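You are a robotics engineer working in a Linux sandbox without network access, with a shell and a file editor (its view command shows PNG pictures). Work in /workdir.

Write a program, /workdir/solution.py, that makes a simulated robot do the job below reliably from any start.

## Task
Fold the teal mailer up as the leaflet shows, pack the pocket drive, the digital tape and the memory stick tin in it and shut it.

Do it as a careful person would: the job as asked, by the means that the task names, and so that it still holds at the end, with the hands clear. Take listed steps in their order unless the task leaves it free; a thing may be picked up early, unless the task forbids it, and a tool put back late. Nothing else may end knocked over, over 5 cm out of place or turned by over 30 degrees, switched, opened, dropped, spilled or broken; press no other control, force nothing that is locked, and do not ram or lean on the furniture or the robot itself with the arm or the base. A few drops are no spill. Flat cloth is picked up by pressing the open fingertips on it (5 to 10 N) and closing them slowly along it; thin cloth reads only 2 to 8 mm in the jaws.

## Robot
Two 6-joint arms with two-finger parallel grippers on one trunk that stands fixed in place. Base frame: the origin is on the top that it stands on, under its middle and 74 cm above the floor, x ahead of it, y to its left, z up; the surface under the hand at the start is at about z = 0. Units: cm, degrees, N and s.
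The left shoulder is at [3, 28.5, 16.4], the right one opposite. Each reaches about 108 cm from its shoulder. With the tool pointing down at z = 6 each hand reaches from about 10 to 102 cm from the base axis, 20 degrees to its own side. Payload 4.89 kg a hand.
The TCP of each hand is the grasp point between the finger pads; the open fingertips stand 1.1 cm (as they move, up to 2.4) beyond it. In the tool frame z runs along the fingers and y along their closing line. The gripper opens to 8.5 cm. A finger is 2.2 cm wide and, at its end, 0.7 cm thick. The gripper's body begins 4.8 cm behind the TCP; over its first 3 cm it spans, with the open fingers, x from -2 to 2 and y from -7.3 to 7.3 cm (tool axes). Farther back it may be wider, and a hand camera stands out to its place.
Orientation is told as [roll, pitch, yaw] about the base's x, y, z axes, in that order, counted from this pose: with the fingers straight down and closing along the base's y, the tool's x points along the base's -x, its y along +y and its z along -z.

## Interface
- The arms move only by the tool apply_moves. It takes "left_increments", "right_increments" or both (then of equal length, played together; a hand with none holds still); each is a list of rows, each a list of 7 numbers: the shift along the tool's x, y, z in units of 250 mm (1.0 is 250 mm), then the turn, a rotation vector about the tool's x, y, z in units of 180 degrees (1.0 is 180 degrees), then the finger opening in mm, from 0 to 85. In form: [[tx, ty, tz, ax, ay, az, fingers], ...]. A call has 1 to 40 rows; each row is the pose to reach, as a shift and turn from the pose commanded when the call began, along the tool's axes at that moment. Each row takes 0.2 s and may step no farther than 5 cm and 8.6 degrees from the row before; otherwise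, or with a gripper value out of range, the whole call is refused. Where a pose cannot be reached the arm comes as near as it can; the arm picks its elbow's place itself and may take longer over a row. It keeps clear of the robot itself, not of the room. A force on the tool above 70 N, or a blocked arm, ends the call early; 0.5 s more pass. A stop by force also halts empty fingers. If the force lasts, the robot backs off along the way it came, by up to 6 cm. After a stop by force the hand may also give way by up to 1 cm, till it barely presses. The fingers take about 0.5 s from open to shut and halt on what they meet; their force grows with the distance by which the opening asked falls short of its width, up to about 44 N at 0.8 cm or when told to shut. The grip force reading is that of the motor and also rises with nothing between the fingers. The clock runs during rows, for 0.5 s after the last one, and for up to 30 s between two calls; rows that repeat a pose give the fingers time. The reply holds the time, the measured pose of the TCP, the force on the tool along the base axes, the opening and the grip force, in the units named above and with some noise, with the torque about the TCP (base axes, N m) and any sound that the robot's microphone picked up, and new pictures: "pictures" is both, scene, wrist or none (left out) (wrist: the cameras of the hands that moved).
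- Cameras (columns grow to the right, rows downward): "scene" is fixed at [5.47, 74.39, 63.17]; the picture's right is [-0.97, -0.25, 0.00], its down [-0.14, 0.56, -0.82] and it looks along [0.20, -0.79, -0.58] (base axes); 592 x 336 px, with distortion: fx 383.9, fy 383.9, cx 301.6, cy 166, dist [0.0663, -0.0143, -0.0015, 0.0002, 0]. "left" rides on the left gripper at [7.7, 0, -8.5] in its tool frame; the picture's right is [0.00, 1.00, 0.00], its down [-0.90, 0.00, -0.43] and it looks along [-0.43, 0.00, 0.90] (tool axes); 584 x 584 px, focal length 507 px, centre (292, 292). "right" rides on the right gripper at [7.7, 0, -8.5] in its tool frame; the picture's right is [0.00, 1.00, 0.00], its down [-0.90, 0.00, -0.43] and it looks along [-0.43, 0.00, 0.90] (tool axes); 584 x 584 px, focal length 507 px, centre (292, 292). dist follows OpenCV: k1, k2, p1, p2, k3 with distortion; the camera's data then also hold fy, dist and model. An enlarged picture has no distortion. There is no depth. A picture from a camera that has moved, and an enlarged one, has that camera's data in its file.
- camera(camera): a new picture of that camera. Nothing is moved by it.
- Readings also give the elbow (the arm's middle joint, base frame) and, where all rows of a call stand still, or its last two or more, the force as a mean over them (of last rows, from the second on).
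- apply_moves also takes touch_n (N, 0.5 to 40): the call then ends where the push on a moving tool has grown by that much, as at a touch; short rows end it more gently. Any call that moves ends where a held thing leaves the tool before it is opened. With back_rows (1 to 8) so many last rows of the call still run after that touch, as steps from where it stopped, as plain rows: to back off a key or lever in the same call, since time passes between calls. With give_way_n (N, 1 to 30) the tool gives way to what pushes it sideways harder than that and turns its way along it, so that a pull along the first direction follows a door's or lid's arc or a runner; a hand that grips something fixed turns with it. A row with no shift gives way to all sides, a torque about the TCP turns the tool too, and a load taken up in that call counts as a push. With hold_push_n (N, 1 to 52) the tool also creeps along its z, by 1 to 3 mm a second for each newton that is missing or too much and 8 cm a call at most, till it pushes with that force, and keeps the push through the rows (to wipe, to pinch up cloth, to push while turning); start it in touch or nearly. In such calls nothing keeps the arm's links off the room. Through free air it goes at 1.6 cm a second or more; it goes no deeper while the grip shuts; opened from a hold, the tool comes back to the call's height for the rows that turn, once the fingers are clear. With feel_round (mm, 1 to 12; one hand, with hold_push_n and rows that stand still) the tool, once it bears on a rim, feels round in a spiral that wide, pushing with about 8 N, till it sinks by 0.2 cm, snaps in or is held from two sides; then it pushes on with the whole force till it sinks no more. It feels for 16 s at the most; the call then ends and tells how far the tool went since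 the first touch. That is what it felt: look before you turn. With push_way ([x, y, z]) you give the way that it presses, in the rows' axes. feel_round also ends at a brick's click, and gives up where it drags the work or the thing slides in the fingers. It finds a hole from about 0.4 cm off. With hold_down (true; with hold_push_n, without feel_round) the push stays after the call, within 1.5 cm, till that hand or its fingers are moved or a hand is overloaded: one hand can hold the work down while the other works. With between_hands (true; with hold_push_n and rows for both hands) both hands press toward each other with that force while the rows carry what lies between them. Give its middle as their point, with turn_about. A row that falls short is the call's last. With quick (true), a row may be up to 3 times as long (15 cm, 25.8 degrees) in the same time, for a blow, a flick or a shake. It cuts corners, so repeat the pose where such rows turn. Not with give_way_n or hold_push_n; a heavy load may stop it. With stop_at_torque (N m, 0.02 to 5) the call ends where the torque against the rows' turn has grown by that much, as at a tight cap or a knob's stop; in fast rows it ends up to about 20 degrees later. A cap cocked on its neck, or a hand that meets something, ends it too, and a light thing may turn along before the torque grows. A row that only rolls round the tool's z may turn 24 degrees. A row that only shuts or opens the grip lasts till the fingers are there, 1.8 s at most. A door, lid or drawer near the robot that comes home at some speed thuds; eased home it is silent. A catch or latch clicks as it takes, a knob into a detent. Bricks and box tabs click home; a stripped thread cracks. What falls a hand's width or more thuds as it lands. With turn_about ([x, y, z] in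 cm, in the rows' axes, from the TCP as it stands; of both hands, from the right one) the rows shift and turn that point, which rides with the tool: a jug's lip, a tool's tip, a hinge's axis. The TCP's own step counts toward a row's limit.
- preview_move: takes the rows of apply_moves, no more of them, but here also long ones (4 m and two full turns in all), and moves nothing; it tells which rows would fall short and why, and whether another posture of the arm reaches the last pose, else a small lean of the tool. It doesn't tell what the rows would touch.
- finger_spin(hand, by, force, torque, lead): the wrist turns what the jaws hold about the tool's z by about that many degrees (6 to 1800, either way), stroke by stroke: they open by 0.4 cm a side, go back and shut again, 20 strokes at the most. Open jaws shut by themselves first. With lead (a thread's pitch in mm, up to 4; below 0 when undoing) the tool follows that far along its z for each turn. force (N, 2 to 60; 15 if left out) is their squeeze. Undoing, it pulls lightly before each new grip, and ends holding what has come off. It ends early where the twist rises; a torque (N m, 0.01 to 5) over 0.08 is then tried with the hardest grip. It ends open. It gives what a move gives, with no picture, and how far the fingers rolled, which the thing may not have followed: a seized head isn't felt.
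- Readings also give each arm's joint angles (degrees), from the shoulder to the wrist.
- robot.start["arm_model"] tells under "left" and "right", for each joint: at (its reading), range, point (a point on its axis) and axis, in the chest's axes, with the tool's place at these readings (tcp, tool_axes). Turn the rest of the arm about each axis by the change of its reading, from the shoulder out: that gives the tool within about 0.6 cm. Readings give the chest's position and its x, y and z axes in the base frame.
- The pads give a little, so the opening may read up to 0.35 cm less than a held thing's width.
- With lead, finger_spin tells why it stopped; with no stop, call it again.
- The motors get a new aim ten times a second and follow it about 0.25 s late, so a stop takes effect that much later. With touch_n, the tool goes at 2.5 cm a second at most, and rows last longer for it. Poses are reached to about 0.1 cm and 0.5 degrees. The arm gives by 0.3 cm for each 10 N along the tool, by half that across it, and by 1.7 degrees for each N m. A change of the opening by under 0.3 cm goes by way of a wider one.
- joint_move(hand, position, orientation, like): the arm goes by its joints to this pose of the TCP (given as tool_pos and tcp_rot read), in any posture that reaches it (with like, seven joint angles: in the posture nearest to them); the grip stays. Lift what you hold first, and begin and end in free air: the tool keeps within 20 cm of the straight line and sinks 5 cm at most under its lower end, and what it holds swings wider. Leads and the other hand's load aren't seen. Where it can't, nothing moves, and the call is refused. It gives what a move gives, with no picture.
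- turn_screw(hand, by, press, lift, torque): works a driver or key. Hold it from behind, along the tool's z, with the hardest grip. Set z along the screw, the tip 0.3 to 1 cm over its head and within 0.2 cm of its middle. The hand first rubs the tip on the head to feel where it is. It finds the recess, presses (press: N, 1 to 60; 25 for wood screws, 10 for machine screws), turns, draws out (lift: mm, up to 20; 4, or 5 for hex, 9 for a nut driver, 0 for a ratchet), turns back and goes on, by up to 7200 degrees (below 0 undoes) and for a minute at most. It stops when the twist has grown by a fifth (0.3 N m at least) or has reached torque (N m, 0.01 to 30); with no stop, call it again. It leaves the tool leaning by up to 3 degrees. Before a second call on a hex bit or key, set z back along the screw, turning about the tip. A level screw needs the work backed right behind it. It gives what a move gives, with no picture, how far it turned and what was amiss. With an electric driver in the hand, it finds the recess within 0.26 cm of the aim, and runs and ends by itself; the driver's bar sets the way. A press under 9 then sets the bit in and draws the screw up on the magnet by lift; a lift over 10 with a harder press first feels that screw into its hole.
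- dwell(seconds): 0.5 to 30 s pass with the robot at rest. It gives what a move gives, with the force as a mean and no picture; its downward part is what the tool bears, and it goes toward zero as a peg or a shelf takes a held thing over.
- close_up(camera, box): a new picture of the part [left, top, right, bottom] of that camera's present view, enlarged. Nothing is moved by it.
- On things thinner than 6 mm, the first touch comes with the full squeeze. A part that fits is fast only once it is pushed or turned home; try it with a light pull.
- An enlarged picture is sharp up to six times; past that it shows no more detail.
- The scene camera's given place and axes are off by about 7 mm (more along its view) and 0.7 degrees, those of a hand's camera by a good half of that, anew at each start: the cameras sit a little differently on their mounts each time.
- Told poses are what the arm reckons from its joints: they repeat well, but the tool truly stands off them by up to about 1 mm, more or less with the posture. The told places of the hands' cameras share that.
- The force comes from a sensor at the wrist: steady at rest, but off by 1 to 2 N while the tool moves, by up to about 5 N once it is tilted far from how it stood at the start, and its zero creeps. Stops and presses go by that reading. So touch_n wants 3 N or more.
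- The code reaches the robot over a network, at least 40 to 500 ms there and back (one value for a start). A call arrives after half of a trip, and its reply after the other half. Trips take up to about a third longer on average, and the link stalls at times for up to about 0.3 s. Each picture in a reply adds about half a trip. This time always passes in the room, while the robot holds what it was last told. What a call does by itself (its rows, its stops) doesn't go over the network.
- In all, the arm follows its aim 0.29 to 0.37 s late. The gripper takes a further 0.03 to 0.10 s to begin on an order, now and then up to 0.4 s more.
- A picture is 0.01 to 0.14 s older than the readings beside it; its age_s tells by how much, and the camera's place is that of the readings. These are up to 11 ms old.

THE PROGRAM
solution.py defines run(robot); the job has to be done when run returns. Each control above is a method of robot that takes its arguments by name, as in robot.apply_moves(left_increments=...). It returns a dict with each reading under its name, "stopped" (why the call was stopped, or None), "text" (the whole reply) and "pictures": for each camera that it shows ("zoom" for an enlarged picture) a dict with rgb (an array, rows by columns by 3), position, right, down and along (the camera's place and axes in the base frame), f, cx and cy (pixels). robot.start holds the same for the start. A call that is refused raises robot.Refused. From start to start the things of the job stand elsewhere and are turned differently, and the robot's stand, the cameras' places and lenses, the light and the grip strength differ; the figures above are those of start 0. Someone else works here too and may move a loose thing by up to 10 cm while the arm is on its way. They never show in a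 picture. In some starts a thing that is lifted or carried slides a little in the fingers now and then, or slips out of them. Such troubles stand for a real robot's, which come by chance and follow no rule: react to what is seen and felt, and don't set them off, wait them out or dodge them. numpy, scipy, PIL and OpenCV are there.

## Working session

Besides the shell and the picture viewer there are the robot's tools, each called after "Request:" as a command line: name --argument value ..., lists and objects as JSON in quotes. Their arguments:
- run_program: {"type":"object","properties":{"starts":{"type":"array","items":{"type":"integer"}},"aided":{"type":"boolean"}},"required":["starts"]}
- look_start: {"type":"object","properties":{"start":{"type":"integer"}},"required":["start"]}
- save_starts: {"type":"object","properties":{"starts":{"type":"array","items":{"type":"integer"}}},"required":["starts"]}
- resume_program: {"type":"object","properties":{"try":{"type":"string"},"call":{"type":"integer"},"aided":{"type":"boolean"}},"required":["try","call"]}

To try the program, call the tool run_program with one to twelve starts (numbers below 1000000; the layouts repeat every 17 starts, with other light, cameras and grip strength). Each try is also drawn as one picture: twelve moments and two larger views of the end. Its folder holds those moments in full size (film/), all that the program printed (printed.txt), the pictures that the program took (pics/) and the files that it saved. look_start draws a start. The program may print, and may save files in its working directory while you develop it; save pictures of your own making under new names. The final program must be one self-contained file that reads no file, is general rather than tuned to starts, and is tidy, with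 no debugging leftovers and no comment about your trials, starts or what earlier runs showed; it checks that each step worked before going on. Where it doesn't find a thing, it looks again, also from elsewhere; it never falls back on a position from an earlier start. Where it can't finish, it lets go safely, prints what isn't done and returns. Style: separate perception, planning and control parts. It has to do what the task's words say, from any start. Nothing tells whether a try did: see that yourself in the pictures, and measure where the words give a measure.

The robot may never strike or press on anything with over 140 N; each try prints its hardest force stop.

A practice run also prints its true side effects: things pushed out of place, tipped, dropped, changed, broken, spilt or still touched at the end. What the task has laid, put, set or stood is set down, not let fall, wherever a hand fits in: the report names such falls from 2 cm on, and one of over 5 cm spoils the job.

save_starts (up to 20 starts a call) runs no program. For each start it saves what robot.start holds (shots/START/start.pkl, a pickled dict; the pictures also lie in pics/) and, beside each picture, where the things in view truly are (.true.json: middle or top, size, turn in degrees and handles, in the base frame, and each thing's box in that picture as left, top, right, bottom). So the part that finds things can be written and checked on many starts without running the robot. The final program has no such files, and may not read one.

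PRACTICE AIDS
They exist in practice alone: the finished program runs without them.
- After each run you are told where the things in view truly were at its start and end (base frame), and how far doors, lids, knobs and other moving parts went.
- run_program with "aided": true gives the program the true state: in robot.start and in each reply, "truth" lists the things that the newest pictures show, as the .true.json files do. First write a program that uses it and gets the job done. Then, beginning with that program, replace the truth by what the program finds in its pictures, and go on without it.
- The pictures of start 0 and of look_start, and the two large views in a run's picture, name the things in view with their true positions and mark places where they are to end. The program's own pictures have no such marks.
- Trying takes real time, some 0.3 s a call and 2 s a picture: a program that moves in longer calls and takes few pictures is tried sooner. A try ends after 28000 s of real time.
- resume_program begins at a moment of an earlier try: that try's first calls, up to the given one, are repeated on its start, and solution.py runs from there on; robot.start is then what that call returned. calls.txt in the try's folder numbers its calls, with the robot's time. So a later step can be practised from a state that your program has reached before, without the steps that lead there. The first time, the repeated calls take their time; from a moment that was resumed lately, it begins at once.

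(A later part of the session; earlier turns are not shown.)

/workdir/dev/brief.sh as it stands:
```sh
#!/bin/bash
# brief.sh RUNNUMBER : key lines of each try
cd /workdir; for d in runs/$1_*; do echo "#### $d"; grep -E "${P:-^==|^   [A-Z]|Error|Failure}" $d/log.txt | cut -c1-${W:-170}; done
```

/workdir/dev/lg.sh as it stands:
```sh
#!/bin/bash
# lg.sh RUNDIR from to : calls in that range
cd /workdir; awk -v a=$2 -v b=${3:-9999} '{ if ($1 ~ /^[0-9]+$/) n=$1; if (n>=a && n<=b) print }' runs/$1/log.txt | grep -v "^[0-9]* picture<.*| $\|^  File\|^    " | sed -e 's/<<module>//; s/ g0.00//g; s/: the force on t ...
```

```bash
cd /workdir && W=260 dev/lg.sh 038_start22 167 196
```

```text
167 knead<roll_side 432.3 lf(-3 -2 30) R(9.4 -0.0 0.87) g1.36 f(3 -6 18) | rt=69 ri=109
168 press_down<roll_side 434.4 R(9.3 -0.2 0.97) g1.40 f(-1 0 5) stops so far: 1, the hardest at 70 N stopped in row 8: the force on the tool passed its limit at 70 N (the readings are from after the | M[28.5, -5.9, 0.2] y-65 t0
 PRINT Trying to fold the right side wall: a hand met something hard.
169 withdraw<succeeds 437.0 L(-9.3 -3.6 11.62) rf(-1 0 6) stops so far: 1, the hardest at 70 N | M[28.5, -6.0, 0.2] y-64 t0 ri=107
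170 withdraw<succeeds 439.4 R(7.9 1.2 11.40) g2.81 f(-1 0 0) stops so far: 1, the hardest at 70 N | M[26.2, -12.0, 6.5] y-63 t33 lfe=87 lo=4 lt=3 rt=54 ri=104
171 travel<views_from 443.4 L(-20.3 26.8 41.99) g8.52 f(-1 0 0) R(5.1 -4.4 41.97) g8.52 heard: thud stops so far: 1, the hardest at 70 N | M[27.3, -19.5, 6.2] y-39 t77 rfe=86 rbe=82 lo=1 lt=1 ro=50 rt=37 ri=72
174 travel<views_from 449.5 L(-22.4 28.8 48.01) g8.52 f(-1 1 0) R(-1.1 2.4 48.08) g8.52 f(1 -1 0) stops so far: 1, the hardest at 70 N | 
177 travel<views_from 453.6 L(-24.3 24.8 39.97) g8.52 R(-5.4 1.4 39.95) g8.52 stops so far: 1, the hardest at 70 N | 
180 travel<views_from 457.2 L(-15.2 29.5 30.01) g8.52 f(-1 0 0) R(1.1 9.2 30.00) g8.52 stops so far: 1, the hardest at 70 N | B=76
183 travel<views_from 463.9 L(-17.8 26.1 42.05) g8.52 R(7.3 -5.0 42.01) g8.52 stops so far: 1, the hardest at 70 N | 
186 travel<views_from 470.4 L(-22.4 28.8 48.04) g8.52 R(-1.0 2.4 48.03) g8.52 f(0 -1 0) stops so far: 1, the hardest at 70 N | 
189 travel<views_from 474.6 L(-24.2 24.7 39.92) g8.52 R(-5.4 1.4 40.06) g8.52 stops so far: 1, the hardest at 70 N | 
192 travel<views_from 478.1 L(-15.3 29.5 30.01) g8.52 f(-1 0 0) R(1.1 9.3 29.98) g8.52 stops so far: 1, the hardest at 70 N | 
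195 travel<views_from 485.3 L(-17.8 26.1 41.98) g8.52 R(7.4 -5.0 41.97) g8.52 stops so far: 1, the hardest at 70 N | 
```

```bash
cd /workdir && W=130 dev/brief.sh 038 | awk '/start23/,/start25/' | sed -n '/== 8/,$p'; a=$(grep -m1 "^== 8" runs/038_start23/log.txt | sed 's/.*call \([0-9]*\).*/\1/'); W=230 dev/lg.sh 038_start23 $((a+1)) $((a+52)) | grep -v "ITEM\|LOOK\|views_from"
```

```text
== 8 pack the pocket drive call 201 t 567.4
   PLAN pocket drive left (35.5 9.0 -78) 43.6s
   LOOK (35.6 9.0 -79) err (-0.02 0.17) -0.6 ag 0.95 F=90 lfe=84 rfe=84 B=86 L=-1 T=30 lbe=83 rbe=84 ro=90 rt=90 ri=90 lo=90 lt=91
   ROOM ['right', 'pocket drive'] 1.9
   ITEM pocket drive (57.1 -11.8 38) err (-0.12 0.16) 0.2s
   ITEM pocket drive (57.1 -11.7 38) err (-0.07 0.27) 0.2s
   PRINT Trying to pack the pocket drive: it slipped out of the fingers.
   LOOK (35.6 9.0 -79) err (-0.02 0.22) -0.6 ag 0.96 F=90 lfe=84 rfe=85 B=86 L=-1 T=30 lbe=84 rbe=83 ro=90 rt=90 ri=90 lo=90 lt=91
== 8 pack the pocket drive call 224 t 645.2
   ITEM pocket drive None 0.4s
   ITEM pocket drive (52.9 -9.7 38) err (0.11 -0.22) 5.1s
   ROOM ['right', 'pocket drive'] 0.4
   ITEM pocket drive (52.5 -9.3 39) err (-0.00 0.40) 0.3s
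   ITEM pocket drive (52.2 -8.9 39) err (0.00 0.86) 0.2s
   PRINT Trying to pack the pocket drive: it slipped out of the fingers.
   LOOK (35.6 8.9 -79) err (-0.01 0.20) -0.6 ag 0.96 F=90 lfe=85 rfe=84 B=86 L=-1 T=30 lbe=83 rbe=83 ro=89 rt=90 ri=90 lo=90 lt=91
== 8 pack the pocket drive call 246 t 692.1
   ITEM pocket drive None 0.4s
   ITEM pocket drive (52.7 -9.5 37) err (0.02 -0.19) 3.9s
   PLAN pocket drive left (35.5 12.0 -78) 30.1s
   LOOK (35.7 11.9 -79) err (0.03 0.21) -0.7 ag 0.91 F=89 lfe=85 rfe=84 B=86 L=-2 T=30 lbe=84 rbe=84 ro=89 rt=90 ri=90 lo=90 lt=91
   ROOM ['right', 'pocket drive'] 2.1
   ITEM pocket drive (52.3 -9.2 38) err (-0.10 0.37) 0.1s
   ITEM pocket drive (52.0 -8.8 38) err (-0.06 0.83) 0.1s
   ITEM pocket drive (37.2 12.3 103) err (0.05 -2.41) 0.1s
   LOOK (35.7 11.9 -79) err (0.02 0.22) -0.8 ag 0.91 F=89 lfe=85 rfe=84 B=87 L=-2 T=30 lbe=84 rbe=84 ro=90 rt=90 ri=90 lo=90 lt=91
   ITEM pocket drive (35.6 11.8 102) err (-0.01 -0.16) 0.2s
== 9 pack the digital tape call 283 t 801.4
   ROOM ['right', 'digital tape'] 3.7
   ITEM digital tape (50.5 -17.4 37) err (-0.00 0.10) 0.2s
   ITEM digital tape (50.5 -17.4 37) err (-0.02 0.20) 0.2s
   ITEM digital tape (34.6 11.4 102) err (-0.26 0.93) 0.1s
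   LOOK (35.7 11.9 -79) err (-0.01 0.11) -1.0 ag 0.93 F=90 lfe=85 rfe=85 B=86 L=-1 T=30 lbe=84 rbe=83 ro=89 rt=90 ri=90 lo=90 lt=9
   ITEM digital tape (37.8 12.3 101) err (-0.05 -0.15) 0.2s
== 10 pack the memory stick tin call 303 t 844.5
   ROOM ['right', 'memory stick tin'] 3.7
   ITEM memory stick tin (43.8 -22.4 38) err (-0.09 0.14) 0.1s
   ITEM memory stick tin (43.8 -22.4 38) err (-0.08 0.21) 0.1s
   ITEM memory stick tin (36.2 12.1 101) err (0.10 -0.65) 0.2s
   LOOK (35.7 11.9 -79) err (-0.00 0.11) -0.9 ag 0.92 F=90 lfe=85 rfe=84 B=86 L=-2 T=30 lbe=84 rbe=84 ro=89 rt=90 ri=90 lo=90 lt=9
   ITEM memory stick tin (36.7 12.1 101) err (-0.01 -0.04) 0.3s
== 11 fold the left wing call 323 t 889.1
   ROOM ['left'] 1.5
   LOOK (35.9 12.0 -80) err (-0.01 0.18) -1.0 ag 0.98 F=90 lfe=85 rfe=84 B=89 L=-0 T=29 lbe=85 rbe=85 ro=89 rt=91 ri=90 lo=90 lt=9
== 12 fold the right wing call 334 t 924.1
   ROOM ['right'] 1.4
   LOOK (35.9 12.0 -80) err (-0.01 0.10) -1.0 ag 0.99 F=90 lfe=85 rfe=84 B=90 L=0 T=31 lbe=85 rbe=85 ro=89 rt=91 ri=90 lo=90 lt=91
== 13 fold the tuck flap call 345 t 960.3
   ROOM ['left'] 2.1
   LOOK (35.9 12.1 -81) err (0.00 0.08) -0.5 ag 0.95 F=90 lfe=85 rfe=85 B=92 L=1 T=38 lbe=85 rbe=85 ro=90 rt=90 ri=90 lo=90 lt=92 
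   PRINT Trying to fold the tuck flap: the crease "tuck" stands at 38 degrees, not 54.
   LOOK (35.9 12.1 -81) err (0.00 0.08) -0.6 ag 0.95 F=90 lfe=85 rfe=84 B=92 L=1 T=38 lbe=85 rbe=85 ro=89 rt=90 ri=90 lo=90 lt=91 
== 13 fold the tuck flap call 358 t 993.3
   ROOM ['left'] 2.1
   LOOK (35.9 12.1 -81) err (-0.03 0.11) -0.8 ag 0.94 F=90 lfe=85 rfe=85 B=92 L=1 T=50 lbe=86 rbe=86 ro=90 rt=90 ri=90 lo=90 lt=91
== 14 fold the lid call 368 t 1022.8
   ROOM ['left'] 1.5
   LOOK (36.0 12.1 -81) err (-0.02 0.07) -0.1 ag 1.00 F=90 lfe=85 rfe=84 B=90 L=99 T=86 lbe=85 rbe=85 ro=89 rt=90 ri=90 lo=90 lt=9
   PRINT The mailer is packed and shut.
   SIDE 107.13716554225248 89.88000046957656
#### runs/038_start25
202 travel<take_handle 601.9 L(-4.2 -6.7 9.01) g4.64 f(0 1 0) | 
204 take_handle<slide_by_handle 606.2 L(-4.2 -6.1 1.20) g0.29 f(-1 1 0) | M[33.8, 1.5, 0.2] y-91 t0
205 slide_by_handle<make_room 609.1 L(-4.3 -6.2 1.19) g0.29 f(0 1 0) | M[35.5, 8.9, 0.2] y-78 t0
206 slide_by_handle<make_room 611.9 L(-4.2 -6.1 11.07) g3.01 f(0 0 1) | M[35.4, 8.9, 0.2] y-78 t0
 ROOM ['right', 'pocket drive'] 1.9
210 travel<hover_over 621.0 R(24.6 16.9 13.60) g6.88 f(-1 -1 -1) | 
212 hover_over<fetch 623.6 R(24.3 16.8 6.62) g6.88 f(-1 -1 -1) | 
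214 pick_item<fetch 625.6 R(24.2 16.8 3.63) g6.88 f(-1 -1 -1) | 
215 feel<pick_item 628.5 R(24.2 16.8 0.91) g6.88 f(-2 -1 -1) | 
216 feel<pick_item 631.4 R(24.2 16.8 0.36) g6.88 f(-1 -1 0) stopped in row 9 | tin[44.0, -22.5, 1.3] y128 t0
217 pick_item<fetch 633.6 R(24.2 16.8 0.88) g5.53 f(-2 -1 -1) | drive[57.3, -11.8, 1.4] y128 t0 tin[44.0, -22.5, 1.4] y128 t0
218 carry<pick_item 636.1 R(24.3 16.7 10.34) g5.53 f(-1 -1 -2) | drive[57.2, -11.9, 10.9] y128 t0
220 carry<fetch 640.0 R(22.4 5.8 10.36) f(-3 0 0) stopped in row 12: the held thing left the tool; the commanded pose is now the measured one | drive[52.7, -9.6, 1.6] y129 t3
 PRINT Trying to pack the pocket drive: it slipped out of the fingers.
221 withdraw<succeeds 641.9 R(25.3 2.9 13.36) f(-3 0 0) | 
== 8 pack the pocket drive call 224 t 645.2
 ROOM ['right', 'pocket drive'] 0.4
234 travel<hover_over 671.0 R(21.4 13.0 13.70) g6.91 f(-1 -1 -1) | 
236 hover_over<fetch 673.5 R(21.0 12.7 6.65) g6.91 f(-1 -1 -1) | 
238 pick_item<fetch 675.7 R(20.6 12.5 3.66) g6.91 f(-2 -1 -1) | 
239 feel<pick_item 678.7 R(20.6 12.5 1.02) g6.91 f(-2 -1 0) | 
240 feel<pick_item 681.6 R(20.6 12.5 0.37) g6.91 f(-2 -1 0) stopped in row 9 | tape[50.6, -17.5, 1.3] y127 t0 tin[44.0, -22.5, 1.3] y128 t0
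241 pick_item<fetch 683.7 R(20.6 12.5 0.83) g5.53 f(-2 -1 -1) | tin[44.0, -22.5, 1.4] y128 t0
242 carry<pick_item 686.1 R(20.5 12.5 8.86) f(-2 -1 0) stopped in row 7: the held thing left the tool; the commanded pose is now the measured one | drive[52.6, -9.4, 1.6] y128 t3
 PRINT Trying to pack the pocket drive: it slipped out of the fingers.
243 withdraw<succeeds 688.1 R(23.6 15.4 11.91) f(-2 -1 -1) | 
== 8 pack the pocket drive call 246 t 692.1
```

```bash
cd /workdir && cat dev/sv.py | head -30; ls runs/038_start23/view*.pkl | sed 's/.*view//; s/.pkl//' | tr '\n' ' '; W=230 dev/lg.sh 038_start23 262 322 | grep -v "LOOK\|views_from"
```

```text
"""sv.py rundir n1 n2 ... : views with true model and teal mask"""
import sys; sys.path.insert(0,'dev')
from data import *
ims=[];names=[]
for a in sys.argv[1:]:
    if '_' in a: d=a; continue
    v=load(f'runs/{d}/view{int(a.rstrip("m")):03d}.pkl'); M=true_mailer(v); im=draw(v,M if a.endswith('m') else None)
    if a.endswith('m'):
        s=M.silhouette(v); im[s&~v.teal&v.seen]=(0,0,255); im[~s&v.teal]=(255,0,0)
    ims.append(im); names.append(f'{d} {a} {overlap(M,[v]):.2f}')
sheet(ims,min(3,len(ims)),int(__import__('os').environ.get('W',440)),names=names)
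002 003 005 006 008 009 011 012 014 017 028 029 031 036 037 039 041 059 060 062 067 068 070 073 081 082 084 087 096 097 099 104 105 107 110 119 120 122 125 160 161 163 168 169 171 200 201 203 208 209 211 213 219 223 224 226 227 229 230 232 233 235 237 245 246 248 249 251 252 254 255 257 262 263 265 267 273 275 276 282 283 285 287 293 295 296 302 303 305 307 313 315 316 322 323 325 333 334 336 344 345 347 354 355 357 358 360 367 368 370 388 389 391  ROOM ['right', 'pocket drive'] 2.1
264 travel<hover_over 761.8 R(24.1 12.3 13.65) g6.91 f(-2 -1 -1) | 
 ITEM pocket drive (52.3 -9.2 38) err (-0.10 0.37) 0.1s
266 hover_over<fetch 764.4 R(23.7 12.0 6.65) g6.91 f(-1 -1 -1) | 
 ITEM pocket drive (52.0 -8.8 38) err (-0.06 0.83) 0.1s
268 pick_item<fetch 766.5 R(23.2 11.8 3.68) g6.91 f(-2 -1 -1) | 
269 feel<pick_item 769.4 R(23.3 11.9 0.99) g6.91 f(-2 0 -1) | 
270 feel<pick_item 772.3 R(23.3 11.8 0.37) g6.91 f(-2 0 0) stopped in row 9 | tin[44.0, -22.5, 1.3] y128 t0
271 pick_item<fetch 774.4 R(23.2 11.8 0.82) g5.53 f(-2 0 -1) | tin[44.0, -22.5, 1.4] y128 t0
272 carry<pick_item 777.0 R(23.2 11.7 10.31) g5.53 f(-2 -1 -2) | drive[52.5, -9.4, 11.1] y129 t3
274 carry<fetch 783.5 R(0.0 0.6 10.33) g5.53 f(-3 1 0) | drive[34.9, 11.7, 11.1] y12 t3
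 ITEM pocket drive (37.2 12.3 103) err (0.05 -2.41) 0.1s
277 carry<set_item_down 787.7 R(0.1 1.2 1.87) g5.53 f(-2 1 -1) | drive[35.5, 11.8, 2.6] y12 t3
278 feel<set_item_down 791.7 R(0.0 1.2 0.66) g5.53 f(-3 1 1) stopped in row 15 | drive[35.4, 11.8, 1.4] y12 t3
279 set_item_down<fetch 794.5 R(0.1 1.2 8.84) g6.91 f(-3 1 0) | drive[35.4, 11.8, 1.1] y12 t0
280 leave_box<fetch 796.6 R(14.7 -2.3 10.37) g6.91 f(-3 2 1) | 
 ITEM pocket drive (35.6 11.8 102) err (-0.01 -0.16) 0.2s
== 9 pack the digital tape call 283 t 801.4
 ROOM ['right', 'digital tape'] 3.7
284 travel<hover_over 806.9 R(31.4 8.6 13.54) g7.20 f(-2 -1 -1) | 
 ITEM digital tape (50.5 -17.4 37) err (-0.00 0.10) 0.2s
286 hover_over<fetch 809.3 R(31.4 8.3 6.54) g7.20 f(-2 -1 -1) | 
 ITEM digital tape (50.5 -17.4 37) err (-0.02 0.20) 0.2s
288 pick_item<fetch 811.5 R(31.3 8.2 3.52) g7.20 f(-2 -1 -2) | 
289 feel<pick_item 814.4 R(31.3 8.3 0.89) g7.20 f(-2 -1 -2) | 
290 feel<pick_item 817.3 R(31.3 8.3 0.28) g7.20 f(-1 -1 0) stopped in row 9 | tin[44.0, -22.5, 1.3] y128 t0
291 pick_item<fetch 819.5 R(31.4 8.2 0.79) g5.80 f(-2 -1 -1) | tape[50.5, -17.6, 1.4] y127 t0 tin[44.0, -22.5, 1.4] y128 t0
292 carry<pick_item 822.0 R(31.3 8.2 10.30) g5.80 f(-2 -1 -2) | tape[50.4, -17.5, 10.9] y127 t0
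294 carry<fetch 828.5 R(0.0 0.6 10.20) g5.80 f(-2 1 0) | tape[35.5, 11.9, 10.2] y11 t2
295 picture<view None | tape[35.5, 11.8, 10.2] y11 t2
 ITEM digital tape (34.6 11.4 102) err (-0.26 0.93) 0.1s
297 carry<set_item_down 832.8 R(0.1 2.9 3.43) g5.80 f(-2 1 1) | drive[35.5, 11.8, 1.1] y12 t0 tape[37.7, 12.3, 3.4] y11 t2
298 feel<set_item_down 835.3 R(0.1 2.8 2.91) g5.80 f(-3 1 1) stopped in row 7 | M[35.6, 11.9, 0.2] y-78 t0 tape[37.7, 12.3, 2.8] y11 t2
299 set_item_down<fetch 837.7 R(0.1 2.9 8.78) g7.16 f(-2 1 0) | tape[37.6, 12.3, 2.7] y11 t0
300 leave_box<fetch 839.9 R(14.6 -2.3 10.31) g7.16 f(-3 1 0) | 
 ITEM digital tape (37.8 12.3 101) err (-0.05 -0.15) 0.2s
== 10 pack the memory stick tin call 303 t 844.5
 ROOM ['right', 'memory stick tin'] 3.7
304 travel<hover_over 850.0 R(35.1 0.9 13.80) g5.92 f(-2 -1 -1) | 
 ITEM memory stick tin (43.8 -22.4 38) err (-0.09 0.14) 0.1s
306 hover_over<fetch 852.4 R(34.9 0.7 6.73) g5.92 f(-2 0 -1) | 
 ITEM memory stick tin (43.8 -22.4 38) err (-0.08 0.21) 0.1s
308 pick_item<fetch 854.4 R(34.8 0.7 3.72) g5.92 f(-2 -1 -1) | 
309 feel<pick_item 857.4 R(34.8 0.7 1.05) g5.92 f(-2 -1 -1) | 
310 feel<pick_item 860.1 R(34.8 0.7 0.57) g5.92 f(-2 0 -1) stopped in row 8 | tin[44.0, -22.5, 1.3] y128 t0
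311 pick_item<fetch 862.2 R(34.8 0.7 1.10) g4.52 f(-2 0 -2) | tin[43.9, -22.5, 1.5] y128 t0
312 carry<pick_item 864.7 R(34.8 0.7 10.46) g4.52 f(-2 -1 -2) | tin[43.9, -22.5, 10.9] y128 t0
313 picture<view None | tin[44.0, -22.5, 10.9] y128 t0
314 carry<fetch 871.4 R(-0.1 0.6 10.61) g4.52 f(-2 1 0) | tin[35.6, 12.0, 11.0] y11 t0
315 picture<view None | tin[35.6, 11.9, 11.0] y11 t0
 ITEM memory stick tin (36.2 12.1 101) err (0.10 -0.65) 0.2s
317 carry<set_item_down 875.3 R(0.0 1.7 5.39) g4.52 f(-3 1 0) | tin[36.7, 12.1, 5.8] y11 t0
318 feel<set_item_down 879.8 R(0.0 1.7 3.99) g4.52 f(-3 1 2) stopped in row 17 | tin[36.7, 12.1, 4.4] y11 t0
319 set_item_down<fetch 882.1 R(-0.0 1.6 8.99) g5.89 f(-2 1 0) | 
320 leave_box<fetch 884.3 R(14.6 -2.6 10.49) g5.89 f(-3 1 0) | 
```

```bash
cd /workdir && W=400 python dev/sv.py 038_start23 267 275 295 315 287 038_start21 $(grep -B1 "ITEM memory stick tin None" runs/038_start21/log.txt | grep -m1 picture | cut -d' ' -f1); W=200 dev/lg.sh 038_start21 $(grep -m1 "^== 10" runs/038_start21/log.txt | sed 's/.*call \([0-9]*\).*/\1/') | grep -v "views_from\|LOOK"
```

```text
 ITEM digital tape (36.7 -10.6 86) err (-0.02 0.03) 0.4s
== 10 pack the memory stick tin call 252 t 662.9
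 ROOM ['left', 'memory stick tin'] 5.1
253 travel<hover_over 671.7 L(-36.1 -13.6 13.88) g5.88 f(1 0 1) | 
 ITEM memory stick tin (26.1 27.4 7) err (-0.13 1.36) 0.2s
255 hover_over<fetch 673.9 L(-37.2 -13.8 6.86) g5.88 f(0 -1 1) | 
 ITEM memory stick tin (26.1 26.3 7) err (-0.26 0.24) 0.2s
257 pick_item<fetch 675.8 L(-36.2 -13.7 3.87) g5.88 f(0 -1 1) | 
258 feel<pick_item 678.6 L(-36.2 -13.7 1.20) g5.88 f(0 -1 0) | 
259 feel<pick_item 681.4 L(-36.1 -13.7 0.53) g5.92 f(1 -1 2) stopped in row 10 | tin[26.4, 26.1, 1.3] y-83 t0
260 pick_item<fetch 683.3 L(-36.2 -13.7 1.07) g4.48 f(0 -1 0) | tin[26.0, 26.2, 1.5] y-83 t0
261 carry<pick_item 685.8 L(-36.1 -13.5 10.49) g4.48 f(1 -1 0) | tin[26.2, 26.1, 10.9] y-83 t0
263 carry<fetch 691.6 L(-0.1 0.2 10.39) g4.48 f(-1 0 1) | tin[35.3, -10.5, 10.8] y175 t0
 ITEM memory stick tin None 0.2s
265 carry<put_back 697.5 L(-36.2 -13.5 10.46) g4.48 f(0 -1 0) | tin[26.2, 26.1, 10.9] y-83 t0
266 carry<set_item_down 700.3 L(-36.2 -13.5 2.26) g4.48 f(0 -1 0) | tin[26.2, 26.1, 2.7] y-83 t0
267 feel<set_item_down 704.3 L(-36.2 -13.5 0.95) g4.48 f(1 -1 1) stopped in row 16 | tin[26.2, 26.1, 1.4] y-83 t0
268 set_item_down<put_back 706.8 L(-36.1 -13.5 9.00) g5.92 | 
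 PRINT Trying to pack the memory stick tin: it is not where it was expected.
269 withdraw<succeeds 708.6 L(-39.0 -16.5 11.97) g5.92 f(0 -1 1) | 
== 10 pack the memory stick tin call 272 t 716.0
 ITEM memory stick tin None 0.4s
 ITEM memory stick tin (26.0 26.1 7) err (-0.21 0.02) 4.3s
 ROOM ['left', 'memory stick tin'] 5.8
282 travel<hover_over 744.3 L(-35.9 -13.6 13.76) g5.88 f(0 -1 1) | 
 ITEM memory stick tin (26.1 26.2 7) err (-0.08 0.09) 0.3s
284 hover_over<fetch 746.5 L(-36.0 -13.4 6.77) g5.88 f(0 -1 1) | 
 ITEM memory stick tin (25.9 26.3 7) err (-0.25 0.22) 0.2s
286 pick_item<fetch 748.2 L(-36.2 -13.6 3.73) g5.88 f(1 -1 1) | 
287 feel<pick_item 751.0 L(-36.1 -13.6 1.09) g5.88 f(0 -1 1) | 
288 feel<pick_item 753.5 L(-36.1 -13.6 0.55) g5.92 f(1 -1 2) stopped in row 8 | tin[26.2, 26.1, 1.3] y-83 t0
289 pick_item<fetch 755.5 L(-36.1 -13.6 1.11) g4.48 f(1 -1 0) | tin[26.0, 26.2, 1.4] y-83 t0
290 carry<pick_item 757.9 L(-36.0 -13.7 10.54) g4.48 f(0 -1 0) | tin[26.0, 26.1, 10.9] y-83 t0
292 carry<fetch 763.7 L(-0.0 0.3 10.45) g4.48 f(-1 0 1) | tin[35.5, -10.6, 10.8] y175 t0
 ITEM memory stick tin None 0.2s
294 carry<put_back 769.7 L(-36.0 -13.7 10.50) g4.48 f(1 -1 0) | tin[25.9, 26.1, 10.8] y-83 t0
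295 carry<set_item_down 772.5 L(-36.1 -13.7 2.28) g4.48 f(0 -1 0) | tin[25.9, 26.1, 2.6] y-83 t0
296 feel<set_item_down 776.2 L(-36.0 -13.7 1.03) g4.48 f(0 -1 2) stopped in row 15 | tin[26.0, 26.1, 1.4] y-83 t0
297 set_item_down<put_back 778.6 L(-36.1 -13.7 9.03) g5.92 f(1 -1 0) | 
 PRINT Trying to pack the memory stick tin: it is not where it was expected.
298 withdraw<succeeds 780.3 L(-38.9 -16.8 12.03) g5.92 f(1 0 0) | 
== 10 pack the memory stick tin call 301 t 787.7
 ITEM memory stick tin None 0.2s
 ITEM memory stick tin (25.7 26.0 8) err (-0.27 -0.07) 3.3s
 ROOM ['left', 'memory stick tin'] 5.8
311 travel<hover_over 814.4 L(-35.9 -13.8 13.80) g5.88 f(1 -1 1) | 
 ITEM memory stick tin (25.9 26.1 7) err (-0.13 0.06) 0.2s
313 hover_over<fetch 816.5 L(-36.0 -13.7 6.83) g5.92 f(0 0 1) | 
 ITEM memory stick tin (25.7 26.3 7) err (-0.24 0.19) 0.1s
315 pick_item<fetch 818.1 L(-36.1 -13.8 3.86) g5.88 f(1 -1 1) | 
316 feel<pick_item 820.9 L(-36.2 -13.8 1.12) g5.88 f(1 -1 1) | 
317 feel<pick_item 823.4 L(-36.2 -13.8 0.56) g5.92 f(1 -1 2) stopped in row 8 | tin[26.0, 26.1, 1.3] y-83 t0
318 pick_item<fetch 825.3 L(-36.2 -13.8 1.08) g4.52 f(0 -1 0) | tin[25.9, 26.1, 1.6] y-83 t0
319 carry<pick_item 827.7 L(-36.1 -13.9 10.44) g4.52 f(1 0 0) | tin[25.8, 26.0, 11.0] y-83 t0
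320 picture<view None | tin[25.8, 26.0, 10.9] y-83 t0
321 carry<fetch 833.5 L(0.0 0.2 10.43) g4.52 f(-1 0 0) | tin[35.2, -10.6, 10.9] y175 t0
322 picture<view None | tin[35.2, -10.6, 11.0] y175 t0
 ITEM memory stick tin None 0.2s
323 carry<put_back 839.4 L(-36.0 -13.9 10.44) g4.48 f(1 -1 0) | tin[25.8, 25.9, 10.9] y-83 t0
324 carry<set_item_down 842.1 L(-36.0 -13.9 2.26) g4.48 f(1 -1 0) | tin[25.8, 26.0, 2.7] y-83 t0
325 feel<set_item_down 846.4 L(-36.1 -13.8 0.88) g4.48 f(1 -1 1) stopped in row 17 | tin[25.9, 26.0, 1.4] y-83 t0
326 set_item_down<put_back 849.0 L(-36.0 -13.9 8.96) g5.92 f(1 -1 0) | 
 PRINT Trying to pack the memory stick tin: it is not where it was expected.
327 withdraw<succeeds 850.7 L(-39.0 -16.9 11.93) g5.92 f(1 0 0) | 
 PRINT Not done: pack the memory stick tin, fold the left wing, fold the right wing, fold the tuck flap, fold the lid.
```

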